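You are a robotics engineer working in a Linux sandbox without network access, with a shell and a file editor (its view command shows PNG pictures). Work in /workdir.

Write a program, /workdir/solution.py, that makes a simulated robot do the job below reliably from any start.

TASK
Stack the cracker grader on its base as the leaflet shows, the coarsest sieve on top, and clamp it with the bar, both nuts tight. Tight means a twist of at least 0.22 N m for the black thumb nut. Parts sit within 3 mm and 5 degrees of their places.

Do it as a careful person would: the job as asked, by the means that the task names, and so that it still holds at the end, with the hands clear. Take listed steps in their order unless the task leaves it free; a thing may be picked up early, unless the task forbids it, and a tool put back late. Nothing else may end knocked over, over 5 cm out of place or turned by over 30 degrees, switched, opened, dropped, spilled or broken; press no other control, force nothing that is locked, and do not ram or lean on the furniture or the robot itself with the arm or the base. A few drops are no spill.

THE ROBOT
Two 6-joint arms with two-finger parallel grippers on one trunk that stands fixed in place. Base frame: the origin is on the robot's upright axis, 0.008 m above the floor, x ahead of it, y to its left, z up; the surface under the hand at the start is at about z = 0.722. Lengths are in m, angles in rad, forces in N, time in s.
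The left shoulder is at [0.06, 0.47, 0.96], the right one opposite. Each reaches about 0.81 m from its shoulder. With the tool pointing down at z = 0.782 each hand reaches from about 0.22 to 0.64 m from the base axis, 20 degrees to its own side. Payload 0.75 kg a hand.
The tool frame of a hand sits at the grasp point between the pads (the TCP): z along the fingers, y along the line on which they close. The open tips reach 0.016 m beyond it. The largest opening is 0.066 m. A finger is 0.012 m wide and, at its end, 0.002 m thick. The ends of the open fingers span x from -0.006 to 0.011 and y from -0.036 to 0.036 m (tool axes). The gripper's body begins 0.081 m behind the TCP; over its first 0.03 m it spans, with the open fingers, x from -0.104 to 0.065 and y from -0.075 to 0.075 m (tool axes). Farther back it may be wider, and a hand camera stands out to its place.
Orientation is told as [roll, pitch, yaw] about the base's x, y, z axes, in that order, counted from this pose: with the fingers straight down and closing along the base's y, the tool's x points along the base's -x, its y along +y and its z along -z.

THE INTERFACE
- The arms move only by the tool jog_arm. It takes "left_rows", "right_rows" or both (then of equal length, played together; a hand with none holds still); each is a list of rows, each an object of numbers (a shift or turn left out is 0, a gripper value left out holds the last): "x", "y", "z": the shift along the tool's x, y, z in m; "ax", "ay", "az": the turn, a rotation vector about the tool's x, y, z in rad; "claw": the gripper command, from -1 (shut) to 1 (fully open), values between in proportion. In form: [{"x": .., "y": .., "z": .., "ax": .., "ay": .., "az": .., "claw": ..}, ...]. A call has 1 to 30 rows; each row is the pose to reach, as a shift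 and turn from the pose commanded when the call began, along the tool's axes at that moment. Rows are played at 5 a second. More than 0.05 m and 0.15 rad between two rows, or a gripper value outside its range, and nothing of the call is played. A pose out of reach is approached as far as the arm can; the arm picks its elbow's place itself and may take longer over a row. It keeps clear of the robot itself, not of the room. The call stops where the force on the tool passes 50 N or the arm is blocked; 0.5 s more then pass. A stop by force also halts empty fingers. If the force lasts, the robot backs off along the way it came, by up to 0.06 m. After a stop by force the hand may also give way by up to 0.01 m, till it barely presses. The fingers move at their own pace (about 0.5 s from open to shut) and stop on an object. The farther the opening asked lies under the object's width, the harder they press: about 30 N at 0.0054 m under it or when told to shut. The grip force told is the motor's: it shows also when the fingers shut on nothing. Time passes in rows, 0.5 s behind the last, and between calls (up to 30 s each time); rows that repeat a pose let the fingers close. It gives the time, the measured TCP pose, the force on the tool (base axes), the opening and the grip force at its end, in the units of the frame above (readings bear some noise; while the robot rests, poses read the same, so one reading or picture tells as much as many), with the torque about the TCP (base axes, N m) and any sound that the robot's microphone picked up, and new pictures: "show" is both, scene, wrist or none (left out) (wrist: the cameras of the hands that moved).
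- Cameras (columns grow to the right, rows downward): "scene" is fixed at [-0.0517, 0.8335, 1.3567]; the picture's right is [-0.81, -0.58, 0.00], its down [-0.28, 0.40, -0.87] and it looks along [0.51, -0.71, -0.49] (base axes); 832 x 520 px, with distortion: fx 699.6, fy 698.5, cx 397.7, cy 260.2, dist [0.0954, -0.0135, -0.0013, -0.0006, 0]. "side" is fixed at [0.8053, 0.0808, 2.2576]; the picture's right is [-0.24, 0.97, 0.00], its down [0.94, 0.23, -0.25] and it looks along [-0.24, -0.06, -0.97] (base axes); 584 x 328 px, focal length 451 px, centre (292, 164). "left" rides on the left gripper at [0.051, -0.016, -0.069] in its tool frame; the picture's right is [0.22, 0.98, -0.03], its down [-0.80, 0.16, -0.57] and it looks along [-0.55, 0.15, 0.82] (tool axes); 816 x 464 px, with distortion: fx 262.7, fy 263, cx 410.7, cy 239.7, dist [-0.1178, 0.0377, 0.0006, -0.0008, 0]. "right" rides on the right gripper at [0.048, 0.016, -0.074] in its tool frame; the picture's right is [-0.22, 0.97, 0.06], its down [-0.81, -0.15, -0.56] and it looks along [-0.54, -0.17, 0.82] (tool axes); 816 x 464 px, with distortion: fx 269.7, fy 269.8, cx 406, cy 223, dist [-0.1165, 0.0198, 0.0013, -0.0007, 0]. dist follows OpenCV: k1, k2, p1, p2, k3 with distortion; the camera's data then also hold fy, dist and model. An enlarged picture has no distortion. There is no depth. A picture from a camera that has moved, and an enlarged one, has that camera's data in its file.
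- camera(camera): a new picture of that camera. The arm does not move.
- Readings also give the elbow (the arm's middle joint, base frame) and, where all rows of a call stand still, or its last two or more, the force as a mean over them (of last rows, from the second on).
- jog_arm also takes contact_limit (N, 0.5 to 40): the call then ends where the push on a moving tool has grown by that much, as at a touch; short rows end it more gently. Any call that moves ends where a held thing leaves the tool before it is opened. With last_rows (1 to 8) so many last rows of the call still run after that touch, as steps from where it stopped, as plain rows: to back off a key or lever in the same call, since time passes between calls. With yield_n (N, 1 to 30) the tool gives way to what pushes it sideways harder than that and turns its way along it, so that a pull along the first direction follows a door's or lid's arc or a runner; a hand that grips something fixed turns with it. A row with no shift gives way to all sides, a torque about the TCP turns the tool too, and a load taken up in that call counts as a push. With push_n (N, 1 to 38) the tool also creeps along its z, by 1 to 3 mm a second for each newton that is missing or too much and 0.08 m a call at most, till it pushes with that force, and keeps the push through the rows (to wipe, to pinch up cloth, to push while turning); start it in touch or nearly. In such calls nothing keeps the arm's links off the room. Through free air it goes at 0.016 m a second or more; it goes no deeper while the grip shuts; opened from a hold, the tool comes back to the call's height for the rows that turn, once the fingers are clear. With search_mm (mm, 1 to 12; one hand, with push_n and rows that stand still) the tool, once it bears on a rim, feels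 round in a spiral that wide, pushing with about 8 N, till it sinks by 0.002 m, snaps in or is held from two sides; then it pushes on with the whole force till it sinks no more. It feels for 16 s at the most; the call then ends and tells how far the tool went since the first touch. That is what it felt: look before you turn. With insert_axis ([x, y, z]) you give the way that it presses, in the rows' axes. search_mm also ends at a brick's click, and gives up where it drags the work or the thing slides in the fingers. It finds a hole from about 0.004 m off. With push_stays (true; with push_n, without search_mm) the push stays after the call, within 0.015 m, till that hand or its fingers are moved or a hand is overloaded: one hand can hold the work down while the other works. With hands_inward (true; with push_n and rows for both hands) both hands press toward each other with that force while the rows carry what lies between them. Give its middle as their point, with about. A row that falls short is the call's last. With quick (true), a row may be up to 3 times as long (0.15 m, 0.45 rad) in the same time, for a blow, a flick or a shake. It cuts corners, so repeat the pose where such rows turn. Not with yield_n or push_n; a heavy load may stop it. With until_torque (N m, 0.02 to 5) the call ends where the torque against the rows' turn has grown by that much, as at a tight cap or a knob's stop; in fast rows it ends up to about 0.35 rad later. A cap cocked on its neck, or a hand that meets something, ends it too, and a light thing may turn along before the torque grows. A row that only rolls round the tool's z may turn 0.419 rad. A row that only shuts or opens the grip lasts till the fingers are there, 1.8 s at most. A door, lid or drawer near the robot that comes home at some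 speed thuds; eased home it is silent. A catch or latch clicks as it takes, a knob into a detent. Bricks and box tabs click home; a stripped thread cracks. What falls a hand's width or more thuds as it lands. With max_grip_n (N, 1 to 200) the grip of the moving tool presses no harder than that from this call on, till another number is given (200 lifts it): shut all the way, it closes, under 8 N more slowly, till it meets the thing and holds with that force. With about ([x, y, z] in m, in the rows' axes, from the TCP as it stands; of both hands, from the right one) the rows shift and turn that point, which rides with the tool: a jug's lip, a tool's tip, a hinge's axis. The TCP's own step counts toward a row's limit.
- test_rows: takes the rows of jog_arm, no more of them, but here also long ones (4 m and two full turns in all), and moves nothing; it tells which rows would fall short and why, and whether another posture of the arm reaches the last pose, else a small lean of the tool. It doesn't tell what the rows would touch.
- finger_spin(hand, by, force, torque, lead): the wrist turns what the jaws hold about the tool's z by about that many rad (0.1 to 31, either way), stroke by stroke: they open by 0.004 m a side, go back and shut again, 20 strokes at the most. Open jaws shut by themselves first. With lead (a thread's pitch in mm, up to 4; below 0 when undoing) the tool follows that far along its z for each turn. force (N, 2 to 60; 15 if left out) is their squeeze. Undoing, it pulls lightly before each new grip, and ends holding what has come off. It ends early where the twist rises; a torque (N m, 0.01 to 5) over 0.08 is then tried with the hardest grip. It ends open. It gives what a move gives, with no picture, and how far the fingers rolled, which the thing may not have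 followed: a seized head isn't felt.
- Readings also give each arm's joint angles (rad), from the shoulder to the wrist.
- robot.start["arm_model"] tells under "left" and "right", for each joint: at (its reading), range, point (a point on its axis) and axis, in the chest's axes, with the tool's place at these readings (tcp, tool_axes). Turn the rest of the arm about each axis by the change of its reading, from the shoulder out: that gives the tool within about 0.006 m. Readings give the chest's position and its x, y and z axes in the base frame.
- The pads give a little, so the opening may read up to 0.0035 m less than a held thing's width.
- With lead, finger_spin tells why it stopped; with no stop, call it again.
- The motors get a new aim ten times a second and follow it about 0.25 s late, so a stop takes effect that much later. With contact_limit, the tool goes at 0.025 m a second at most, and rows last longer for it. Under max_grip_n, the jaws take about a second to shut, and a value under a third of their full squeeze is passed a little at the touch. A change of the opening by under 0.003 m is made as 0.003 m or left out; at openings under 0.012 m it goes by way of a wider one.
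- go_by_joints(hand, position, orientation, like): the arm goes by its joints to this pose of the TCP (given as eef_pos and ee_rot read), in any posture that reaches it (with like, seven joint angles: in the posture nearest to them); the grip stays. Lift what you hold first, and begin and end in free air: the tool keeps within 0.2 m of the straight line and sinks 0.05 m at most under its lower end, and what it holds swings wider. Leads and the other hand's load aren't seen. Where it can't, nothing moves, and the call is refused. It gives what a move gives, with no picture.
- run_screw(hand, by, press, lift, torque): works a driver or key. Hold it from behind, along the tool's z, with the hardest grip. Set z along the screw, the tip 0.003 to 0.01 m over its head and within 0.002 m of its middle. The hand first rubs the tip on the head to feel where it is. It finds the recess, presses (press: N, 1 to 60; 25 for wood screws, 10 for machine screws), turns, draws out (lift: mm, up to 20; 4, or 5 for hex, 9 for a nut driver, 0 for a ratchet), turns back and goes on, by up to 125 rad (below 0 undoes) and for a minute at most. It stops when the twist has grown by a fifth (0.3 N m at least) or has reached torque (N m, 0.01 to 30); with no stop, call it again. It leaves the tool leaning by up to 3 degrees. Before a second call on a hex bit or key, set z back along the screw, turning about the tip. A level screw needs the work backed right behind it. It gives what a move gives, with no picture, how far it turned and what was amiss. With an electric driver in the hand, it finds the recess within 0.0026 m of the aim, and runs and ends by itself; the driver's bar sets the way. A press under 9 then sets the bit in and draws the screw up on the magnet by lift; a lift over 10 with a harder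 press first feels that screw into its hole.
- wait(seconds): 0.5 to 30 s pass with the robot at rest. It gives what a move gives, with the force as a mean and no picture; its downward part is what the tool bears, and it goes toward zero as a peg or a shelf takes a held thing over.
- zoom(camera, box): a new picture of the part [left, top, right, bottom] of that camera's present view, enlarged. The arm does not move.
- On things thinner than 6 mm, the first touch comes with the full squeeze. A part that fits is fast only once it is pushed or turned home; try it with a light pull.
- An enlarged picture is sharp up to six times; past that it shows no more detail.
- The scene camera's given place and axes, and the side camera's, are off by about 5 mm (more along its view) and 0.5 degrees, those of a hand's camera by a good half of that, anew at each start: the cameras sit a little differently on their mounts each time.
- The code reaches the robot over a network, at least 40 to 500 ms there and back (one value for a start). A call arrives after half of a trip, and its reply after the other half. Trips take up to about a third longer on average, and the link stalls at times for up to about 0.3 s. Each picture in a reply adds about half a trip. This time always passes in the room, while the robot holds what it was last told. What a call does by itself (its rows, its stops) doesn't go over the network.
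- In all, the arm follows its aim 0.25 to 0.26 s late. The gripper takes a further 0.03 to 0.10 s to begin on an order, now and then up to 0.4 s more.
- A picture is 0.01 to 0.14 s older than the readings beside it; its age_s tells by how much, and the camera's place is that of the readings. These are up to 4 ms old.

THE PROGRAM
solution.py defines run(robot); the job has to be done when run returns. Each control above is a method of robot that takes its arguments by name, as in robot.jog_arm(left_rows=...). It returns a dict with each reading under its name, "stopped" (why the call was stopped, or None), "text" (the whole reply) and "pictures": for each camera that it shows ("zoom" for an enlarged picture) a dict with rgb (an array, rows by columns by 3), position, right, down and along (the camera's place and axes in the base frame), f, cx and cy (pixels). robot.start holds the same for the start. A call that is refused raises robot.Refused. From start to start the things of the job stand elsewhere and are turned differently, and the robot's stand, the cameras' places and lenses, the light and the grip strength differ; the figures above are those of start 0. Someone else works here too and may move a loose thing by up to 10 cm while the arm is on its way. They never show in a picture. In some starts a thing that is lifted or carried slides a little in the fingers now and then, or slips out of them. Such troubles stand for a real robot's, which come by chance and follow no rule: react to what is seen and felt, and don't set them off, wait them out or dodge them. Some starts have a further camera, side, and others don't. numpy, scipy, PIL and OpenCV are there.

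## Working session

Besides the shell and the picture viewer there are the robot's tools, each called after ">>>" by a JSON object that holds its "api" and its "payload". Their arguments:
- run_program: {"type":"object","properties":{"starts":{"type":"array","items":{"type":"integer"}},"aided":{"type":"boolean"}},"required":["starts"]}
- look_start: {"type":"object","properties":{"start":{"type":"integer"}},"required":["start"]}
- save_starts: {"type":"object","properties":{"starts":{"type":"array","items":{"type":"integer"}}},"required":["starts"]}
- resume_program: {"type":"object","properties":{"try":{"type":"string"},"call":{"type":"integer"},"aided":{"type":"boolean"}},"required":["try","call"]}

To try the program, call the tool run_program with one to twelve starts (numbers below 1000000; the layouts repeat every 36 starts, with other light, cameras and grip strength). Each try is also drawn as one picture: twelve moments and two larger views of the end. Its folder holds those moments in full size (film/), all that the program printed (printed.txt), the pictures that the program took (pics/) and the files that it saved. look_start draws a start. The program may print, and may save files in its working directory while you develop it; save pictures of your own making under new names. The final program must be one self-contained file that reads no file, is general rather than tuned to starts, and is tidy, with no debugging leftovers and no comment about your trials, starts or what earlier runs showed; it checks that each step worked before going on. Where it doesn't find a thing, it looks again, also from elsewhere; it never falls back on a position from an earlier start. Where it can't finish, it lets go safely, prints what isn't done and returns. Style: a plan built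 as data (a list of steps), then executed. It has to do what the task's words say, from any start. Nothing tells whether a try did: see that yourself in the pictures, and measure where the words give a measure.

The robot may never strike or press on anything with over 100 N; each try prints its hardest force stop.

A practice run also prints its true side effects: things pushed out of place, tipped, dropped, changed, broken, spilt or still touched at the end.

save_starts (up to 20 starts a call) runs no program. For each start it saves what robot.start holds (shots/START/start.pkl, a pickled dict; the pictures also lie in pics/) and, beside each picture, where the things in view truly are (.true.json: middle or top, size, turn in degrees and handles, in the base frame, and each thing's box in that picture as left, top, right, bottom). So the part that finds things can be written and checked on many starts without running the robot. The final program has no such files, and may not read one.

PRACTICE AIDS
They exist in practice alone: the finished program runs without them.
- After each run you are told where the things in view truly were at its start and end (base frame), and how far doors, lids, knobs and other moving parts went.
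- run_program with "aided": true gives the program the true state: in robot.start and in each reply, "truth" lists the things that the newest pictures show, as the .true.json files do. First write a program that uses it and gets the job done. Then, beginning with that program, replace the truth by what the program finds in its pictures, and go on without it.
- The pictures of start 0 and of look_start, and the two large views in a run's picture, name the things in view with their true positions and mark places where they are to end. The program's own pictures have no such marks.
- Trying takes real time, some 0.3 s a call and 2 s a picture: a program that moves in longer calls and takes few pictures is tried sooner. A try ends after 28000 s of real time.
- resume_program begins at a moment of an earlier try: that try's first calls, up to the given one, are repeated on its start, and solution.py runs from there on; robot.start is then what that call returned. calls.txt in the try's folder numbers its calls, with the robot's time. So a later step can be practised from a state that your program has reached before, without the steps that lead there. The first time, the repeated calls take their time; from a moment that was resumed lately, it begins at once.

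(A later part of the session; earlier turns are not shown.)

```bash
cd /workdir && cat src/k_job.py
```

```text
# ---------------------------------------------------------------- the job

# A part's place on the base (mm): along the line of the posts, its foot's height, and how far above that it first touches.
Seat = namedtuple("Seat", "x z entry")
LAYER_SEATS = [Seat(0, 45.6 + 28.05 * layer, 7) for layer in range(5)]
BAR_SEAT = Seat(0, 184, 22)
ONE_HANDED = (LID, NUT)

TABLE_HEIGHTS = np.arange(0.7, 0.765, 0.008)
TABLE_MIDDLE, TABLE_HALF = (0.5, 0.05), (0.32, 0.75)
LOOSE_DOUBT = doubt_of(3 * MM, 4 * MM, 0.05, 0.03)


class Job:
    """What is known of the grader, and the steps that put it together. A step raises Trouble where it
    did not work, and may then be taken again."""

    def __init__(self, robot):
        self.arms = [Arm(robot, name) for name in ("left", "right")]
        self.room = Room(self.arms, TABLE_HEIGHTS[-1])
        self.things = self.room.things
        self.base = Thing("base", BASE)
        self.layers = [Thing("pan", PAN), Thing("fine sieve", SIEVE, colour="blue"),
                       Thing("medium sieve", SIEVE, colour="yellow"), Thing("coarse sieve", SIEVE, colour="red"),
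                       Thing("lid", LID, colour="black")]
        self.bar = Thing("bar", BAR)
        self.nuts = [Thing("nut", NUT, colour="black") for _ in range(2)]
        self.nut_for, self.cleared, self.astray, self.tried, self.grips_used = {}, [], set(), set(), []
        self.survey, self.surveys, self.spots, self.sheets = [], 0, None, []

    # ---- looking

    def look_around(self):
        """Pictures of the whole table, from other postures each time."""
        random, views = np.random.default_rng(self.surveys), []
        for arm in self.arms:
            self.room.rest(arm)
        for arm in self.arms:
            for posture in SURVEY + bool(self.surveys) * random.uniform(-1, 1, SURVEY.shape) * [0.1, 0, 0, 0.15, 0.1, 0.3]:
                arm.follow([on_side(arm, posture)], 1.3)
                views.append(self.room.photo(arm))
            arm.follow([on_side(arm, REST)], 1.3)
        self.surveys += 1
        return views

    def nearest_arm(self, place):
        return min(self.arms, key=lambda arm: norm(arm.shoulder - place))

    def calibrate(self):
        for arm in self.arms:
            arm.aim_anew()
            arm.follow([arm.q + [0, -0.15, 0, 0, 0.1, 0], on_side(arm, REST)])
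        self.survey += self.look_around()
        self.spots, doubt = calibrate(self.arms, self.survey)
        LOG('calibrated',len(self.spots),round(doubt*1000,2))#DBG
        if doubt > 1.3 * MM:
            raise Trouble("the pictures do not tell where the hands are")

    def search_for_base(self, views):
        """Find the base's ring, or the topmost part on it, anywhere on the table; then the line of its posts."""
        stacked = [part for part in [*self.layers, self.bar] if part.carrier is self.base]
        if stacked:
            top, above = copy.copy(stacked[-1]), stacked[-1].own
            top.ride_on(None)
            found = find(top, doubt_of(3 * MM, MM, turn=0.03), views, [], TABLE_MIDDLE, TABLE_HALF, [top.place[2]])
        else:
            top, above = Thing("ring", RING, scale=self.base.scale, colour="black"), np.eye(4)
            found = find(top, doubt_of(2 * MM, 4 * MM, size=0.04), views, [], TABLE_MIDDLE, TABLE_HALF, TABLE_HEIGHTS)
        if not found:
            return False
        options = []
        for yaw in np.arange(0, 180, 15) * DEG if top.shape.round else (0, np.pi):
            self.base.pose, self.base.scale = top.pose @ frame(about(Z, yaw)) @ inv(above), top.scale
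            options.append((search(self.base, doubt_of(tilt=0.005, turn=0.08), views, self.things), self.base.pose))
        self.base.pose = max(options, key=score_of)[1]
        return recognise(self.base, doubt_of(2 * MM, 2 * MM, 0.01, 0.02, 0 if stacked else 0.02), views, self.things)

    def find_base(self):
        if not self.search_for_base(self.survey):
            self.survey = self.look_around()
            raise Trouble("the base is not to be seen")
        self.room.table = self.base.place[2]
        self.sheets = standing_sheets(self.spots, self.room.table)
        self.room.obstacles += self.sheets
        self.things.append(self.base)
        self.room.ground += list(self.base.at(grid((-90, 90), (-65, 65), [0])))

    def search_for(self, part, views, middle, half, heights=(MM, BOARD + MM)):
        """Find a loose part; it is taken to lie level unless it clearly rests on an edge."""
        if not find(part, LOOSE_DOUBT, views, self.things, middle, half, self.room.table + np.array(heights)):
            return False
        turn = part.pose[:3, :3]
        if not part.shape.round:
            along = unit(turn[:, 0] * [1, 1, abs(turn[2, 0]) > 1.5 * DEG])
            turn = np.c_[along, unit(np.cross(Z, along)), unit(np.cross(along, np.cross(Z, along)))]
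        elif tilt_of(part.pose) * part.radius < 4.5 * MM:
            turn = np.eye(3)
        part.pose = frame(turn, part.at(Z * part.shape.face / MM)) @ frame(shift=-Z * part.shape.face * part.scale)
        LOG('found',part.name,part.place*1000,round(tilt_of(part.pose)/DEG,1),TRUE(part))#DBG
        return True

    def find_parts(self):
        for part in [*self.layers[::-1], self.bar, *self.nuts]:
            if part not in self.things:
                part.scale = self.base.scale
                if not self.search_for(part, self.survey, TABLE_MIDDLE, TABLE_HALF):
                    self.survey = self.look_around()
                    raise Trouble(f"the {part.name} is not to be seen")
                self.things.append(part)
                self.room.ground.append(part.place)

    def read_leaflet(self):
        for distance, elevation in ((0.4, 0.7), (0.3, 1.0), (0.5, 0.45)):
            for sheet in sorted(self.sheets, key=lambda sheet: norm(sheet.place - self.base.place)):
                points = sheet.at(grid((-200, -100, 0, 100, 200), (-130, -50, 30, 110), [5]))
                view, = self.room.look([self.nearest_arm(sheet.place)], points, distance, elevation, facing=sheet.pose[:3, 2])
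                if upper := upper_colour(sheet, view, self.things):
                    self.layers[1:3] = sorted(self.layers[1:3], key=lambda sieve: sieve.colour == upper)
                    return
        self.survey += self.look_around()
        self.sheets = standing_sheets(calibrate(self.arms, self.survey)[0], self.room.table)
        self.room.obstacles[1:] = self.sheets
        raise Trouble("the leaflet does not show the sieves' order")

    def seat_pose(self, seat, like=None):
        """The pose of a part on a seat, turned about the base's axis as the pose `like` is."""
        yaw = 0 if like is None else yaw_of(inv(self.base.pose) @ like)
        if seat == BAR_SEAT:
            yaw = np.pi * np.round(yaw / np.pi)
        return frame(self.base.pose[:3, :3] @ about(Z, yaw), self.base.at([seat.x, 0, seat.z]))

    def measure_base(self, size=0.0):
        """Look at the base closely, from three sides, and give the pictures; where it is gone, look for it."""
        for _ in range(2):
            free = [arm for arm in self.arms if not arm.held]
            views = self.room.look([free[0], free[-1], free[0]], self.base.outline, 0.28, 0.5, self.base)
            doubt = doubt_of(2 * MM, MM, 0.006, 0.02, size)
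            pushed = [Guess(self.base.pose, doubt_of(by * MM, turn=0.011 * by)) for by in (5, 10)]
            if recognise(self.base, doubt, views, self.things, least=CLEAR_MATCH, guesses=pushed):
                for thing in self.things:
                    thing.scale = self.base.scale
                self.astray.discard(self.base)
                LOG('base',self.base.place*1000,self.base.pose[:2,2]/DEG,round(yaw_of(self.base.pose)/DEG,1),round(self.base.scale,4),TRUE(self.base),STACK(self))#DBG
                return views
            self.put_back()
            if not self.search_for_base(self.look_around()):
                break
        raise Trouble("the base is not to be seen")

    def find_on_stack(self, part, seat):
        """Whether a part that was near the base is seen on it: where it was, on its seat, or anywhere else."""
        if norm((part.place - self.base.place)[:2]) > 0.17:
            return False
        points = self.base.at(grid((-100, 0, 100), (-70, 0, 70), (seat.z + 5, seat.z + 35)))
        views = self.room.look([*self.arms, self.nearest_arm(part.place)], points, 0.3, 0.7, part)
        seated = [Guess(raised(self.seat_pose(seat), share * seat.entry * MM), LOOSE_DOUBT) for share in (0, 0.5, 1)]
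        return (recognise(part, LOOSE_DOUBT, views, self.things, least=CLEAR_MATCH, guesses=seated)
                or self.search_for(part, views, self.base.place, 0.12, np.arange(0.04, self.base.height + 0.01, 0.008)))

    def find_on_table(self, part):
        """Whether a part is seen around where it was, or else anywhere on the table."""
        around = np.r_[part.place[:2], self.room.table] + grid((-0.15, 0, 0.15), (-0.15, 0, 0.15), [0.02])
        views = self.room.look([self.nearest_arm(part.place)] * 3, around, 0.3, 1.1, part)
        if self.search_for(part, views, part.place, 0.16):
            return True
        views += self.look_around()
        return (self.search_for(part, views, TABLE_MIDDLE, TABLE_HALF)
                or self.search_for(part, views, part.place, 0.25, np.arange(0.02, self.base.height, 0.012)))

    def find_again(self, part, seat):
        for arm in self.arms:
            self.room.rest(arm)
            arm.open_to(WIDEST)
        if not (self.find_on_stack(part, seat) or self.find_on_table(part)):
            self.astray.add(self.base)
            raise Trouble(f"the {part.name} is not to be seen")
        self.astray.discard(part)

    def gauge(self, arm, part, seat, looks):
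        """Compare a part with its seat in the arm's picture, and in the other hand's from `looks` new places
        (with none, from where it is)."""
        other, small = self.room.other(arm), part.shape is NUT
        points = np.vstack([part.outline, raised(part.pose, -0.04)[:3, 3]])
        if not small:
            points = np.vstack([points, self.base.outline[self.base.local(self.base.outline)[:, 2] > (seat.z - 60) * MM]])
        own = [self.room.photo(arm, points if small else None)]
        views = self.room.look([other] * looks, points, *((0.16, 0.2) if small else (0.22, 0.5)), part, unlike=own)
        return self.compare(part, seat, (views or [self.room.photo(other, points)]) + own)

    def compare(self, part, seat, views):
        """Fit a part and the base to the same pictures; gives how far the part is from its seat: aside, above and in tilt."""
        doubts = {self.base: doubt_of(MM, 0.4 * MM, 0.001, 0.005), part: doubt_of(1.5 * MM, 1.5 * MM, 0.025, 0.015)}
        before=[self.base.pose]#DBG

        def fit(centred, guess=None):
            seen = [centred_on(part, view, self.things) if centred else view for view in views]
            search(self.base, (1.5 + centred) * doubts[self.base], seen, self.things)
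            follow_guess(part, guess, seen, self.things)
            search(part, doubts[part], seen, self.things)
            match = refine(doubts, seen, self.things, 2 * VIEW_DOUBT)#DBG
            LOG('gauge',part.name,'%.2f'%match,'base',step_to(before[0],self.base.pose)[[0,1,2,5]]*1000,'miss',step_to(self.seat_pose(seat, part.pose), part.pose)[:5+(not part.shape.round)]*1000,MISS(part,self.base,seat)); return match#DBG
            return refine(doubts, seen, self.things, 2 * VIEW_DOUBT)

        if not best_fit(fit, [[False], [True]] + [[False, guess] for guess in slips(part)], self.things, CLEAR_MATCH):
            self.astray.add(self.base)
            raise Trouble(f"the {part.name} and the base are not seen where they should be")
        miss = step_to(self.seat_pose(seat, part.pose), part.pose)
        return norm(miss[:2]), miss[2], norm(miss[3:])

    # ---- taking and putting

    def reach_for(self, arm, part, grip):
        """Bring the open fingers around a part, looking at it on the way."""
        whole = self.base if part.carrier is self.base else part
        arm.open_to(HANDLES[part.shape].opening * MM)
        self.room.travel(arm, arm.ik(raised(part.pose @ grip, HOVER)))
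        for height, doubt in ((0.6 * HOVER, doubt_of(2.5 * MM, 1.5 * MM, 0, 0.02)), (0, doubt_of(MM, 0.7 * MM, 0, 0.01))):
            view = self.room.photo(arm, surroundings(part) if part.shape is NUT else None)
            if not recognise(whole, doubt, [view], self.things, by_colour=height > 0):
                self.astray.add(whole)
                raise Trouble(f"the {part.name} is not where it was")
            if height:
                arm.glide(raised(part.pose @ grip, height))
                arm.settle(raised(part.pose @ grip, height), 2 * MM, 4)
                arm.glide(part.pose @ grip)
        miss = arm.settle(part.pose @ grip, MM, 6)
        LOG('around',part.name,step_to(part.pose@grip,arm.pose)*1000)#DBG
        if miss > 3 * MM:
            self.astray.add(part)
            raise Trouble(f"the fingers do not get around the {part.name}")

    def take(self, part, move):
        arm, part.pose = move.arm, move.start
        LOG('take',part.name,arm.name,'effort %.2f'%move.effort,'lean',round(180-tilt_of(move.grip)/DEG))#DBG
        self.grips_used.append((part, arm, move.grip))
        self.reach_for(arm, part, move.grip)
        if part.place[2] < self.room.table + 0.03:
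            self.cleared.append(frame(about(Z, yaw_of(part.pose)), part.place))
        self.astray.add(part)
        arm.open_to(0)
        LOG('shut',round(arm.opening*1000,1))#DBG
        if not has_in_fingers(arm, part):
            raise Trouble(f"the fingers missed the {part.name}")
        giver = part.carrier
        arm.hold(part)
        if giver in self.arms:
            giver.held = None
            self.let_go(giver, part)
            self.room.rest(giver)
        else:
            arm.glide(raised(arm.pose, 0.03))
        self.check_hold(arm)

    def hand_over(self, part, give, take):
        self.room.travel(give.arm, give.arm.ik(give.goal @ inv(part.own)))
        self.check_hold(give.arm)
        give.arm.settle(give.goal, 2 * MM, 4)
        self.take(part, take._replace(start=part.pose @ inv(give.goal) @ take.start))

    def check_hold(self, arm):
        """See that the part is still in the fingers, and how it lies in them."""
        part = arm.held
        if not has_in_fingers(arm, part):
            raise Trouble(f"the {part.name} slipped out of the fingers")
        view = self.room.photo(arm, part.outline if part.shape is NUT else None)
        recognise(part, doubt_of(2.5 * MM, 1.5 * MM, 0.01, 0.02), [view], self.things, by_colour=False, guesses=slips(part))

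    def let_go(self, arm, part):
        arm.ease()
        if arm.held:
            arm.hold(None)
        arm.open_to((HANDLES[part.shape].width * part.scale + 13) * MM)
        arm.back_off()

    def set_down(self, arm, place):
< truncated lines 276-316 >
...p.array([0.42, 0, self.room.table + BOARD / 2])
        cells = level_cells(middle, 0.4) + Z * middle[2]
        views = self.room.look(self.arms, middle + grid((-0.15, 0, 0.15), (-0.25, 0, 0.25), [0]), 0.4, 1.2)
        edges, shown = chart(views, cells, self.things)
        rough = np.where(shown, ndimage.gaussian_filter(abs(edges), 1), 0.55)
        options, chosen = [], []
        for point in middle + grid(np.arange(-0.2, 0.2, 0.015), np.arange(-0.24, 0.25, 0.015), [0]):
            outside = self.room.overhang(point)
            if outside < part.radius + 8 * MM and (gap := self.gap_around(part, frame(shift=point))) > 0.01:
                roughness = rough[norm(cells - point) < part.radius + 8 * MM].max()
                far = sum(max(norm((point - arm.shoulder)[:2]) - 0.52, 0) ** 2 for arm in self.arms)
                cost = (8 if part.shape is NUT else 2) * roughness ** 2 + 0.5 * max(1.5 - gap / 0.015, 0)
                if not outside or roughness < 0.4:
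                    options.append((cost + 50 * far + max(1 - gap / 0.06, 0), cost, point))
        for _, cost, point in sorted(options, key=score_of):
            if len(chosen) < 30 and all(norm(point - other[:3, 3]) > 0.025 for _, other in chosen):
                chosen.append((cost, frame(shift=point)))
        im=cv2.cvtColor((rough*400).clip(0,255).astype(np.uint8),8); [cv2.circle(im,tuple(((p[1::-1,3]-cells[0,0,1::-1])/CELL).astype(int).tolist()),2,(0,255-min(255,int(c*200)),255),-1) for c,p in chosen]; cv2.imwrite(f'rough{self.arms[0].robot.n}.png',im[::-1,::-1])#DBG
        return chosen

    def passing_places(self, part):
        """Where a part can change hands, each place with a cost and the room that each hand has there.

        A part with room for two hands is passed in the air, each hand keeping to its side; the others are set down.
        """
        if part.shape not in ONE_HANDED:
            for x, y, z in grid((0.3, 0.35, 0.4, 0.45), (-0.1, -0.05, 0, 0.05, 0.1), (0.1, 0.18, 0.26)):
                place, parted = frame(about(Z, np.pi / 2), (x, y, self.room.table + z)), copy.copy(self.room)
                parted.obstacles = parted.obstacles + [Thing("border", Shape(boxes=[(4, 500, -300, 500)]), place)]
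                if self.gap_around(part, place) > 0.035:
                    yield 0.3 + z + 0.15 * self.room.peril(place[:3, 3]), place, parted
            return
        for cost, place in self.free_places(part):
            yield cost, place, self.room
        if self.bar.carrier is self.base:
            for x in range(-45, 46, 15):
                yield 0.5, self.seat_pose(Seat(x, NUT_ON_BAR, 0)), self.room

    def moves_to(self, part, seat):
        """For each arm: the efforts of its grips at a seat. A grip that has been tried on this part counts as harder."""
        goal, found = self.seat_pose(seat), {}
        for arm in self.arms:
            found[arm] = efforts(self.room, arm, part, goal, seat.entry * MM + 0.02)
            for grip in [used[2] for used in self.grips_used if used[:2] == (part, arm)]:
                found[arm] += 0.5 * (norm(step_to(grips_on(part), grip)[:, None]) < 0.1)
            if part.shape is NUT:
                sweep = sweeps(self.room, arm, part, goal, grips_on(part))
                found[arm] += np.where(sweep > 3.5 * NOTCH, 0.4 / np.clip(sweep, NOTCH, 3), np.inf)
        return goal, found

    def fetch(self, part, seat, passed=False):
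        """Take a part with a hand that reaches its seat; where that is awkward, the other hand passes it on."""
        if part in self.astray:
            self.find_again(part, seat)
        goal, puts = self.moves_to(part, seat)
        takes = {arm: efforts(self.room, arm, part, part.pose) for arm in self.arms}
        ways = [(move.effort, move) for move in (best_move(arm, part, part.pose, takes[arm], goal, puts[arm]) for arm in self.arms)]
        if min(ways, key=score_of)[0] > 2.1 and not passed:
            for cost, place, room in self.passing_places(part):
                there = {arm: efforts(room, arm, part, place) for arm in self.arms}
                for giver, taker in (self.arms, self.arms[::-1]):
                    give = best_move(giver, part, part.pose, takes[giver], place, there[giver])
                    take = best_move(taker, part, place, there[taker], goal, puts[taker])
                    ways.append((cost + give.effort + take.effort, give, take))
            LOG('relay? direct %.2f best %.2f'%(min(ways[:2],key=score_of)[0],min(ways,key=score_of)[0]),min(ways,key=score_of)[1].goal[:3,3])#DBG
        effort, move, *onward = min(ways, key=score_of)
        if np.isinf(effort):
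            self.astray.add(part)
            raise Trouble(f"no hand can bring the {part.name} to its place")
        self.take(part, move)
        if onward and part.shape in ONE_HANDED:
            self.set_down(move.arm, move.goal)
            self.fetch(part, seat, passed=True)
        elif onward:
            self.hand_over(part, move, *onward)

    def lower_onto(self, part, seat):
        """Bring a part onto its seat and keep hold of it; gives the arm."""
        if self.base in self.astray:
            self.measure_base()
        if not any(arm.held for arm in self.arms):
            self.fetch(part, seat)
        arm, = [arm for arm in self.arms if arm.held]
        entry, on_stud = seat.entry * part.scale * MM, part not in self.layers
        grips = inv(part.own)[None]
        effort = efforts(self.room, arm, part, self.seat_pose(seat), entry + 0.015, grips)[0]
        if part.shape is NUT:
            effort += 0.4 / np.clip(sweeps(self.room, arm, part, self.seat_pose(seat), grips)[0], 0.01, 3)
        if np.isinf(effort.min()):
            self.put_back()
            raise Trouble(f"the {part.name} lies badly in the fingers")
        turned = alike(part, self.seat_pose(seat))[effort.argmin()]

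        def above(height):
            return raised(self.seat_pose(seat, turned), height)

        self.room.travel(arm, arm.ik(above(entry + 0.015) @ inv(part.own)))
        self.check_hold(arm)
        for _ in range(3):
            arm.glide(above(entry + 9 * MM) @ inv(part.own))
            self.gauge(arm, part, seat, 1 + on_stud)
            below = [layer for layer in self.layers if layer.carrier is self.base and not on_stud]
            off_centre = (below[-1].place - self.base.at(Z * (seat.z - 28))) * [0.6, 0.6, 0] if below else np.zeros(3)
            feel_down(arm, frame(shift=off_centre) @ above(0), entry)
            aside, height, _ = self.gauge(arm, part, seat, 0)
            if aside < (2.3 if part.shape is NUT else 4) * MM and height < (1 if part.shape is NUT else 3) * MM:
                if not on_stud:
                    arm.settle(above(0.5 * MM), 0.9 * MM, 4)
                return arm
            arm.glide(raised(arm.pose, entry + 0.016 - height))
            arm.settle(above(entry + 0.016), 2 * MM, 3)
        self.put_back()
        raise Trouble(f"the {part.name} does not go onto its place")

    def sits(self, part, seat):
        """Whether a part lies on its seat; a little more leeway is given once it has been set right."""
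        miss = step_to(self.seat_pose(seat, part.pose), part.pose)
        return norm(miss[:2]) < (2.8 if part in self.tried else 2) * MM and abs(miss[2]) < 2 * MM and norm(miss[3:]) < 2.5 * DEG

    def fit(self, part, seat):
        if part in self.astray and not part.carrier:
            self.find_again(part, seat)
        if part.carrier or not self.sits(part, seat):
            again = norm(part.place - self.seat_pose(seat)[:3, 3]) < 5 * MM
            arm = self.lower_onto(part, seat)
            self.let_go(arm, part)
            self.gauge(arm, part, seat, 0)
            self.astray.discard(part)
            if again:
                self.tried.add(part)
        if not self.sits(part, seat):
            raise Trouble(f"the {part.name} does not sit right")
        part.ride_on(self.base)
        part.own = frame(about(Z, yaw_of(part.own)), [*part.own[:2, 3], seat.z * part.scale * MM])
        LOG('fitted',part.name,TRUE(self.base),STACK(self))#DBG

    def stack(self, layer):
        self.fit(self.layers[layer], LAYER_SEATS[layer])

    def lay_bar(self):
        self.fit(self.bar, BAR_SEAT)

    def put_on_stud(self, nut, x):
        """Note that a nut is on the stud at x, as high as it was seen."""
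        nut.ride_on(self.base)
        nut.own = frame(about(Z, yaw_of(nut.own)), [x * nut.scale * MM, 0, nut.own[2, 3]])

    def start_nut(self, x):
        """Set a nut on the stud at x and give it half a turn."""
        seat = Seat(x, NUT_ON_STUD, 1.7)
        spare = [nut for nut in self.nuts if nut.carrier is not self.base]
        nut = self.nut_for.setdefault(x, min(spare, key=lambda nut: norm(nut.place - self.seat_pose(seat)[:3, 3])))
        if nut in self.astray and not nut.carrier:
            self.find_again(nut, seat)
        if nut.carrier or norm((nut.place - self.seat_pose(seat)[:3, 3]) * [1, 1, 0.3]) > 3 * MM:
            arm = self.lower_onto(nut, seat)
            self.room.rest(self.room.other(arm))
            grip = inv(nut.own)
            arm.hold(None)
            self.put_on_stud(nut, x)
            try:
                wrench = Wrench(self.room, arm, nut, raised(grip, -MM))
                wrench.run_down(wrench.turn_left - np.pi)
                wrench.let_go()
            finally:
                nut.ride_on(None)
            aside, _, tilt = self.gauge(arm, nut, seat, 1)
            if aside > 2 * MM or tilt > 8 * DEG:
                raise Trouble("the nut has not taken the thread")
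        self.put_on_stud(nut, x)
        self.astray.discard(nut)

    def nut_gap(self, x):
        """Look at the base, and see how far the nut at x is above the bar."""
        nut, views = self.nut_for[x], self.measure_base()
        views += self.room.look(self.arms, surroundings(nut), 0.18, 0.3, nut)
        nut.ride_on(None)
        self.astray.add(nut)
        aside, gap, _ = self.compare(nut, Seat(x, NUT_ON_BAR, 0), views)
        if aside > 2 * MM:
            raise Trouble("the nut is not on its stud")
        self.put_on_stud(nut, x)
        self.astray.discard(nut)
        return gap

    def tighten_nut(self, x):
        nut = self.nut_for[x]
        if nut.carrier is not self.base:
            self.start_nut(x)
        if self.base in self.astray:
            self.nut_gap(x)
        moves = []
        for arm in self.arms:
            take = efforts(self.room, arm, nut, nut.pose) + 3 / (sweeps(self.room, arm, nut, nut.pose, grips_on(nut)) + 0.01)
            moves.append(best_move(arm, nut, nut.pose, take))
        _, arm, grip, nut.pose, _ = min(moves, key=score_of)
        self.room.rest(self.room.other(arm))
        self.astray.add(self.base)
        self.reach_for(arm, nut, grip)
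        wrench = Wrench(self.room, arm, nut, grip)
        wrench.run_down(4)
        twist = wrench.tighten()
        wrench.let_go()
        gap = self.nut_gap(x)
        LOG('tightened %.2f gap %.2f left %.1f'%(twist,gap*1000,wrench.turn_left),TRUE(nut),TRUE(self.base))#DBG
        if twist < TIGHT + 0.06 or gap > 1.2 * MM:
            raise Trouble("the nut is not tight on the bar")

    def nudge_lid(self, side, give):
        """Push the lid, and with it the layers below, from one side to the middle with the shut fingers,
        which are taken to give way by `give`."""
        lid = self.layers[-1]
        pose = self.base.pose @ frame(about(Z, np.arctan2(-side[0], side[1])), lid.own[2, 3] * Z)
        rim = Thing("lid's rim", BESIDE_LID, pose, lid.scale)
        rim.ride_on(self.base)
        askew = (wrap(np.arange(0, 6.28, NOTCH)) / 0.55) ** 4
        moves = [best_move(arm, rim, rim.pose, efforts(self.room, arm, rim, rim.pose) + askew) for arm in self.arms]
        effort, arm, grip, rim.pose, _ = min(moves, key=score_of)
        LOG('nudge',arm.name,'%.2f'%effort,round(180-tilt_of(grip)/DEG),rim.pose[:2,1])#DBG
        if effort > 12:
            raise Trouble("no hand can nudge the lid to the middle")
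        self.reach_for(arm, rim, grip)
        gap = (HANDLES[BESIDE_LID].y * lid.scale - 5) * MM - lid.radius + give
        for share in (0.3, 0.55, 0.75, 0.9, 1):
            arm.settle(rim.pose @ frame(shift=-share * gap * Y) @ grip, 0.7 * MM, 3)
            LOG('push',step_to(np.eye(4),inv(rim.pose)@arm.pose@inv(grip))[:3]*1000,round(gap*1000,1),STACK(self))#DBG
        arm.glide(raised(rim.pose @ grip, 5 * MM))
        arm.back_off()

    def line_up(self):
        """See that no layer has crept aside within its play."""
        give = 3.5 * MM
        for _ in range(3):
            worst = max(self.layers, key=lambda layer: norm(layer.own[:2, 3]))
            if norm(worst.own[:2, 3]) < 2 * MM:
                return
            side = unit(worst.own[:2, 3])
            try:
                self.nudge_lid(side, give)
            except Trouble:
                self.recover()
            self.measure_base()
            give += 0.5 * worst.own[:2, 3] @ side
        if max(norm(layer.own[:2, 3]) for layer in self.layers) > 3 * MM:
            raise Trouble("the layers do not stand in line")

    # ---- after trouble, and at the end

    def recover(self):
        """Note what has left the fingers, and free the hands. A stop of one arm drops the aims of both."""
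        if any(arm.reply["stopped"] for arm in self.arms):
            for arm in self.arms:
                arm.aim_anew()
        for arm in self.arms:
            arm.ease()
            if arm.held and not has_in_fingers(arm, arm.held):
                arm.held.pose = frame(shift=[*arm.held.place[:2], self.room.table])
                arm.hold(None)
            if not arm.held:
                arm.open_to(min(arm.opening + 0.012, WIDEST))
            if self.room.clearance(arm, arm.q, arm.opening, arm.held) < 0.02:
                arm.back_off()

    def withdraw(self):
        """Set down what is in the hands, and take them away."""
        self.put_back()
        for arm in self.arms:
            self.room.travel(arm, on_side(arm, REST))


def feel_down(arm, seat, entry):
    """Lower the held part onto a seat in short steps, each of which also corrects its aim, as far as it goes."""
    part = arm.held
    for height, tries in ((7, 2), (5, 2), (3.5, 3), (2, 5)):
        arm.settle(raised(seat, entry + height * MM), 0.8 * MM, tries)
        LOG('near',height,step_to(raised(seat,entry),part.pose)[:3]*1000)#DBG
    heights = [part.place[2] - seat[2, 3]]
    for count in range(24):
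        patience = 3 if heights[-1] < entry + MM else 5
        if heights[-1] < 0.3 * MM or count >= patience and np.ptp(heights[-1 - patience:]) < MM:
            break
        step = 5 * MM if heights[-1] < entry - 3 * MM else 2 * MM
        arm.settle(raised(seat, max(heights[-1] - step, -1.2 * MM)), 0.8 * MM, 1)
        heights.append(part.place[2] - seat[2, 3])
        LOG('down',step_to(seat,part.pose)[:3]*1000)#DBG
```

```bash
cd /workdir && cat src/b_arm.py src/l_plan.py; cat dev/t46.py; sed -n 470,520p runs/044_start3896/calls.txt
```

```text
# ---------------------------------------------------------------- the arms

# Corners of one finger: x, y beyond half of the opening, z (tool axes).
FINGER = MM * np.array([(-3, 0, 16), (10, 0, 16), (-3, 3, 16), (10, 3, 16), (-19, 20, -25), (21, 20, -25),
                        (-28, 8, -48), (28, 8, -48), (-28, 25, -48), (28, 25, -48),
                        (-22, 8, -80), (22, 8, -80), (-22, 28, -80), (22, 28, -80)])
# Balls (x, y, z, radius) that fill one finger, and the rest of the hand.
FINGER_BALLS = MM * np.array([(-1, 1.5, 14, 2), (3.5, 1.5, 14, 2), (8, 1.5, 14, 2), (-1, 4.5, 7, 4), (8, 4.5, 7, 4),
                              (-4, 8, -3, 5.5), (8, 8, -3, 5.5), (-8, 11, -15, 7), (10, 11, -15, 7),
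                              (-13, 14, -30, 9), (14, 14, -30, 9), (-18, 16, -48, 11), (18, 16, -48, 11),
                              (0, 16, -52, 11), (-11, 18, -68, 13), (11, 18, -68, 13)])
BODY_BALLS = MM * np.array([(x, y, -88, 17) for x in (-8, 8) for y in range(-64, 65, 16)]
                           + [(30, 0, -88, 20), (53, -10, -80, 19), (53, 10, -80, 19), (-14, 0, -118, 36),
                              (-55, 0, -128, 22), (-90, -10, -120, 27), (-90, 10, -120, 27),
                              (-14, 0, -160, 38), (0, 0, -200, 38)])
FINGERTIP = MM * np.array([3.5, 0, 16])
WIDEST = 0.066
FULL_SQUEEZE = 200
STIFFNESS = np.array([100, 230, 300, 80, 100, 18])


class Arm:
    """One arm: kinematics, calibration, and motion that makes up for its joints' friction.

    Postures are six angles: waist, upper arm from upright, elbow bend, and the wrist's roll, pitch
    and roll. `read` is the posture that the motors tell; the true one lies `offset` from it.
    The fingers grip with `squeeze`, and the hand bears down with `press` (N).
    """

    def __init__(self, robot, name):
        start, model = robot.start, robot.start["arm_model"][name]
        self.robot, self.name = robot, name
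        shoulder, elbow, wrist = np.array(model["point"])[[1, 3, 5]]
        self.shoulder, self.side = shoulder + start["chest position"], np.sign(shoulder[1])
        self.upper, self.fore, self.hand = norm(elbow - shoulder), norm(wrist - elbow), norm(model["tcp"] - wrist)
        crank = np.arccos((elbow - shoulder)[2] / self.upper) * np.sign((elbow - shoulder)[:2] @ (wrist - shoulder)[:2])
        self.limits = np.array(model["range"])[[0, 1, 3, 4, 5, 6]] + np.outer([0.1, 0.005, 0.1, 0.1, 0.1, 0.1], [1, -1])
        self.limits[1:3] += np.array([[1], [-1]]) * (crank - model["at"][1])
        self.limits[2, 0], self.limits[4, 0] = 0.38, 0.3
        self.offset, self.held, self.squeeze, self.press = np.zeros(6), None, FULL_SQUEEZE, 0
        self.take(start)
        self.aim = self.read.copy()
        self.way, self.lag_change = np.zeros(6), np.zeros((2, 6))
        self.told_mount = inv(self.fk(self.read)) @ told_camera_pose(start["pictures"][name])
        self.mount = self.told_mount

    def fk(self, q, joints=False):
        q = np.asarray(q)
        waist = about(Z, q[..., 0])
        forearm = waist @ about(Y, q[..., 1] + q[..., 2])
        tool = forearm @ about(Z, q[..., 3]) @ about(Y, q[..., 4]) @ about(Z, q[..., 5])
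        elbow = self.shoulder + self.upper * (waist @ about(Y, q[..., 1]))[..., 2]
        wrist = elbow + self.fore * forearm[..., 2]
        pose = frame(tool, wrist + self.hand * tool[..., 2])
        return (pose, elbow, wrist) if joints else pose

    def ik(self, pose):
        """The posture for a pose; beyond the arm's reach it is stretched out toward it."""
        d = pose[..., :3, 3] - self.hand * pose[..., :3, 2] - self.shoulder
        waist = np.arctan2(d[..., 1], d[..., 0])
        bend = np.arccos(np.clip((norm(d) ** 2 - self.upper ** 2 - self.fore ** 2) / (2 * self.upper * self.fore), -1, 1))
        lift = np.arctan2(norm(d[..., :2]), d[..., 2]) - np.arctan2(self.fore * np.sin(bend),
                                                                    self.upper + self.fore * np.cos(bend))
        m = about(Y, -lift - bend) @ about(Z, -waist) @ pose[..., :3, :3]
        return np.stack([waist, lift, bend, np.arctan2(m[..., 1, 2], m[..., 0, 2]),
                         np.arccos(np.clip(m[..., 2, 2], -1, 1)), np.arctan2(m[..., 2, 1], -m[..., 2, 0])], -1)

    def slack(self, q):
        """How far a posture lies within the joints' limits."""
        read = q - self.offset
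        return np.minimum(read - self.limits[:, 0], self.limits[:, 1] - read).min(-1)

    def jacobian(self, q, point=np.eye(4)):
        """How a frame that rides on the tool shifts and turns with each joint."""
        return step_to(self.fk(q) @ point, self.fk(q + 1e-5 * np.eye(6)) @ point).T / 1e-5

    def balls(self, q, opening):
        """Centres and radii of balls that fill the fingers, the hand and the forearm."""
        pose, elbow, wrist = self.fk(q, joints=True)
        finger = FINGER_BALLS + [0, opening / 2, 0, 0]
        local = np.vstack([finger, finger * [1, -1, 1, 1], BODY_BALLS])
        forearm = wrist[..., None, :] + np.linspace(0.12, 1, 8)[:, None] * (elbow - wrist)[..., None, :]
        return np.concatenate([carry(pose, local[:, :3]), forearm], -2), np.r_[local[:, 3], np.full(8, 0.04)]

    @property
    def q(self):
        return self.read + self.offset

    @property
    def pose(self):
        return self.fk(self.q)

    def take(self, reply):
        turn = Rotation.from_euler("xyz", reply[self.name + "_ee_rot"]).as_matrix() @ FINGERS_DOWN
        self.read = self.ik(frame(turn, reply[self.name + "_eef_pos"]))
        self.opening = reply[self.name + "_grip_width"]
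        self.reply = reply

    def hold(self, thing):
        """Note that the fingers hold this thing now, or nothing."""
        (thing or self.held).ride_on(thing and self)
        self.held = thing

    def aim_anew(self):
        """Command the present posture outright, so that the rows start from a known pose."""
        self.aim, self.way, self.press = self.read, np.zeros(6), 0
        aim = self.read + self.lag(self.read, 0)
        pose = self.fk(aim)
        angles = Rotation.from_matrix(pose[:3, :3] @ FINGERS_DOWN).as_euler("xyz")
        with contextlib.suppress(self.robot.Refused):
            self.take(self.robot.go_by_joints(hand=self.name, position=pose[:3, 3].tolist(), orientation=angles.tolist(),
                                              like=list(self.reply[self.name + "_joint angles"])))
            self.aim = aim

    def lag(self, q, way):
        """How far the aim has to lead each joint while it turns that way."""
        lever = 0.6 * np.sin(q[1]) + 0.4 * np.sin(q[1] + q[2])
        rising = np.array([0.002, 0.018 - 0.012 * lever, 0.007, -0.002, 0.003, 0.005]) + self.lag_change[0]
        falling = np.array([-0.002, -0.008 - 0.028 * lever, -0.007, -0.009, -0.005, -0.002]) + self.lag_change[1]
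        return (rising + falling) / 2 + way * (rising - falling) / 2

    def send(self, aims, opening=None):
        """Play a list of aimed postures, each in as few rows as it needs."""
        aims = np.vstack([self.aim, aims])
        steps = step_to(self.fk(aims[:-1]), self.fk(aims[1:]))
        counts = np.maximum(norm(steps[:, :3]) / 0.045, norm(steps[:, 3:]) / 0.135).astype(int)
        aims = np.vstack([np.linspace(a, b, count + 2)[1:] for a, b, count in zip(aims, aims[1:], counts)])
        claw = {} if opening is None else {"claw": float(np.clip(2 * opening / WIDEST - 1, -1, 1))}
        for first in range(0, len(aims), 30):
            batch = np.array(aims[first:first + 30])
            steps = step_to(np.eye(4), inv(self.fk(self.aim)) @ self.fk(batch))
            rows = [dict(zip(("x", "y", "z", "ax", "ay", "az"), map(float, step)), **claw) for step in steps]
            self.take(self.robot.jog_arm(max_grip_n=self.squeeze, **{self.name + "_rows": rows}))
            self.aim = batch[-1]
            if why := self.reply["stopped"]:
                raise Trouble(f"the {self.name} arm stopped: {why}")
            if "out of reach" in self.reply["text"] or abs(self.aim - self.read).max() > 0.15:
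                self.aim_anew()
                raise NoWay(f"the {self.name} arm fell short")

    def follow(self, postures, speed=1.0, learn=True, opening=None):
        """Go through true postures; `learn` when the way ends in free air, where the lag can be told."""
        corners = np.vstack([self.q, postures]) - self.offset
        fine = np.vstack([np.linspace(a, b, 12)[1:] for a, b in zip(corners, corners[1:])])
        fine = np.vstack([corners[0], fine])
        steps = step_to(self.fk(fine[:-1]), self.fk(fine[1:]))
        pace = np.max([norm(steps[:, :3]) / 0.026, norm(steps[:, 3:]) / 0.08, abs(np.diff(fine, axis=0)).max(1) / 0.1], 0)
        clock = np.r_[0, np.cumsum(pace / np.repeat(speed * np.ones(len(corners) - 1), 11) + 1e-9)]
        phase = np.linspace(0, 1, int(clock[-1]) + 2)[1:]
        ticks = clock[-1] * (phase - 0.35 * np.sin(2 * np.pi * phase) / (2 * np.pi))
        aims, last, run = [self.aim] * (opening is not None), corners[0], np.zeros(6)
        for q in np.array([np.interp(ticks, clock, column) for column in fine.T]).T:
            way = np.where(abs(q - last) > 3e-4, np.sign(q - last), self.way)
            run = np.where(way == self.way, run, 0) + abs(q - last)
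            self.way, last = way, q
            aims.append(q + self.lag(q, way) - self.press * self.jacobian(q)[2] / STIFFNESS)
        self.send(aims + aims[-1:] * (opening is None), opening)
        if learn:
            self.learn(run > 0.01)

    def learn(self, moved):
        """Correct the lag of the joints that have just moved from where they came to rest."""
        miss = np.clip(self.aim - self.read - self.lag(self.read, self.way), -0.01, 0.01) * moved
        self.lag_change += miss * np.where(np.array([[1], [-1]]) == self.way, 0.7, 0.5)
        self.lag_change = np.clip(self.lag_change, -0.03, 0.03)

    def glide(self, goal, speed=0.3, learn=True):
        """Take the tool to a pose in a straight line."""
        path = self.ik(nudged(self.pose, np.linspace(0, 1, 7)[1:, None] * step_to(self.pose, goal)))
        jump = abs(np.diff(np.vstack([self.q, path]), axis=0)).max()
        if self.slack(path).min() < min(self.slack(self.q), 0) - 0.1 or jump > 1:
            raise Trouble(f"the {self.name} arm cannot reach")
        self.follow(path, speed, learn)

    def back_off(self):
        """Draw the tool away upward, or more along its own axis where the arm is too stretched for that."""
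        goals = frame(shift=0.03 * unit(np.linspace(Z, -self.pose[:3, 2], 4))) @ self.pose
        self.glide(goals[np.minimum(self.slack(self.ik(goals)), 0).argmax()])

    def settle(self, goal, within, tries):
        """Bring the tool, or the thing that it holds, onto `goal` by small corrections; gives how far off it stays.

        The joints stick and slip, so each correction turns few of them, and rather not backward.
        """
        point, span = (self.held.own, max(0.7 * self.held.radius, 0.03)) if self.held else (np.eye(4), 0.03)
        weight = np.array([1, 1, 0.6, span, span, 0.01 if self.held and self.held.shape.round else span])
        for _ in range(tries):
            miss = step_to(self.pose @ point, goal) * weight
            if norm(miss) < within:
                break
            jacobian = self.jacobian(self.q, point) * weight[:, None]
            options, scatter = [], 0.12 * norm(jacobian.T)
            for used in grid(*[(0, 1)] * 6)[1:]:
                square = jacobian.T @ jacobian * np.outer(used, used) + np.diag(scatter ** 2)
                change = np.linalg.solve(square, miss @ jacobian * used)
                reverses = (change * self.way < 0) @ np.array([0.3, 1.5, 0.6, 0.3, 0.4, 0.1])
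                left = np.hypot(norm(miss - jacobian @ change), norm(scatter * change))
                options.append((left + (0.03 * used.sum() + 0.15 * reverses) * within, change))
            change = min(options, key=score_of)[1]
            way = np.where(change != 0, np.sign(change), self.way)
            across = np.maximum(way * (self.read + self.lag(self.read, way) - self.aim), 0) * way * (change != 0)
            before, self.way = self.read, way
            a0=self.aim#DBG
            self.send([self.aim + 0.85 * (change + across)])
            NOTE(self.name,before,a0,self.aim,self.read,change,self.lag(before,way),step_to(goal,self.pose@point))#DBG
            self.learn((self.read - before) * way > 0.0025)
        return norm(step_to(self.pose @ point, goal) * weight)

    def open_to(self, opening):
        self.send([self.aim], opening)

    def ease(self):
        """Stop pressing on whatever the tool touches."""
        self.way, self.press = np.zeros(6), 0
        self.send([self.read + self.lag(self.read, 0)])


def told_camera_pose(picture):
    u, _, v = np.linalg.svd(np.array([picture["right"], picture["down"], picture["along"]], float).T)
    return frame(u @ v, picture["position"])
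# ---------------------------------------------------------------- the plan

Step = namedtuple("Step", "words action arguments", defaults=[()])
PLAN = [
    Step("calibrate the arms", Job.calibrate),
    Step("find the base", Job.find_base),
    Step("find the parts", Job.find_parts),
    Step("read the sieves' order from the leaflet", Job.read_leaflet),
    Step("measure the base", Job.measure_base, [0.015]),
    Step("set the pan on the base", Job.stack, [0]),
    Step("set the first sieve on the pan", Job.stack, [1]),
    Step("set the second sieve on the first", Job.stack, [2]),
    Step("set the coarse sieve on top", Job.stack, [3]),
    Step("put the lid on", Job.stack, [4]),
    Step("lay the bar over the studs", Job.lay_bar),
    Step("start the first nut", Job.start_nut, [POST]),
    Step("tighten the first nut", Job.tighten_nut, [POST]),
    Step("start the second nut", Job.start_nut, [-POST]),
    Step("tighten the second nut", Job.tighten_nut, [-POST]),
    Step("see that the layers stand in line", Job.line_up),
]
WITHDRAWAL = Step("take the hands away", Job.withdraw)
ATTEMPTS = 9


def carry_out(step, job, robot):
    """Take a step, again after trouble, and every third time afresh with empty hands; whether it worked."""
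    for attempt in range(ATTEMPTS):
        try:
            step.action(job, *step.arguments)
            return True
        except (Trouble, robot.Refused) as trouble:
            print(f"Trouble at '{step.words}': {trouble}")
            _tb.print_exc(-3,file=_sys.stdout) if 'reach' in str(trouble) or 'way' in str(trouble) else 0#DBG
            with contextlib.suppress(Trouble, robot.Refused):
                job.recover()
                if attempt % 3 == 2:
                    job.withdraw()
    return False


def run(robot):
    job, left = Job(robot), list(PLAN)
    while left and carry_out(left[0], job, robot):
        left.pop(0)
    if not carry_out(WITHDRAWAL, job, robot):
        left.append(WITHDRAWAL)
    print("Not done: " + "; ".join(step.words for step in left) if left else "The grader is stacked and clamped.")
import sys,pickle,types; sys.path.insert(0,'dev')
from sol import *
np.set_printoptions(precision=3,suppress=True,linewidth=200)
def load(run):
    F=open(f'runs/{run}/rec.pkl','rb'); s=pickle.load(F); c=[None]
    while 1:
        try: c.append(pickle.load(F))
        except Exception: return s,c
def path(c,n):
    name,kw,r=c[n]; h='left' if 'left_rows' in kw else 'right'
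    k=n-1
    while h+'_eef_pos' not in c[k][2]: k-=1
    p=c[k][2]; T=frame(Rotation.from_euler('xyz',p[h+'_ee_rot']).as_matrix()@FINGERS_DOWN,p[h+'_eef_pos'])
    return h,np.array([T]+[T@frame(rot([x['ax'],x['ay'],x['az']]),[x['x'],x['y'],x['z']]) for x in kw[h+'_rows']])
if __name__=='__main__':
    s,c=load(sys.argv[1]); n=int(sys.argv[2]); h,P=path(c,n)
    for i,T in enumerate(P): print(i,T[:3,3],T[:3,2],T[:3,0])
    print(c[n][2][h+'_eef_pos'],c[n][2][h+'_grip_width'])
470 1096.2 s jog_arm
471 1097.7 s jog_arm
472 1098.0 s zoom
473 1101.3 s jog_arm
474 1108.2 s jog_arm
475 1113.1 s jog_arm
476 1113.4 s zoom
477 1115.2 s jog_arm
478 1117.0 s jog_arm
479 1117.3 s zoom
480 1118.5 s jog_arm
481 1119.6 s jog_arm
482 1120.6 s jog_arm
483 1121.8 s jog_arm
484 1122.8 s go_by_joints
485 1123.8 s go_by_joints
486 1124.8 s jog_arm
487 1126.9 s jog_arm
488 1127.9 s jog_arm
489 1129.9 s jog_arm
490 1131.7 s jog_arm
491 1133.4 s jog_arm
492 1134.7 s jog_arm
493 1135.0 s zoom
494 1136.6 s jog_arm
495 1138.3 s jog_arm
496 1138.6 s zoom
497 1139.8 s jog_arm
498 1140.8 s jog_arm
499 1142.1 s jog_arm
500 1143.0 s go_by_joints
501 1144.1 s go_by_joints
502 1145.2 s jog_arm
503 1146.4 s jog_arm
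504 1147.4 s jog_arm
505 1149.4 s jog_arm
506 1151.2 s jog_arm
507 1153.0 s jog_arm
508 1159.8 s jog_arm
509 1166.7 s jog_arm
510 1167.9 s jog_arm
511 1168.2 s zoom
512 1169.8 s jog_arm
513 1171.4 s jog_arm
514 1171.7 s zoom
515 1173.0 s jog_arm
516 1175.0 s jog_arm
517 1176.8 s jog_arm
518 1177.1 s zoom
519 1183.4 s jog_arm
520 1183.7 s zoom
```

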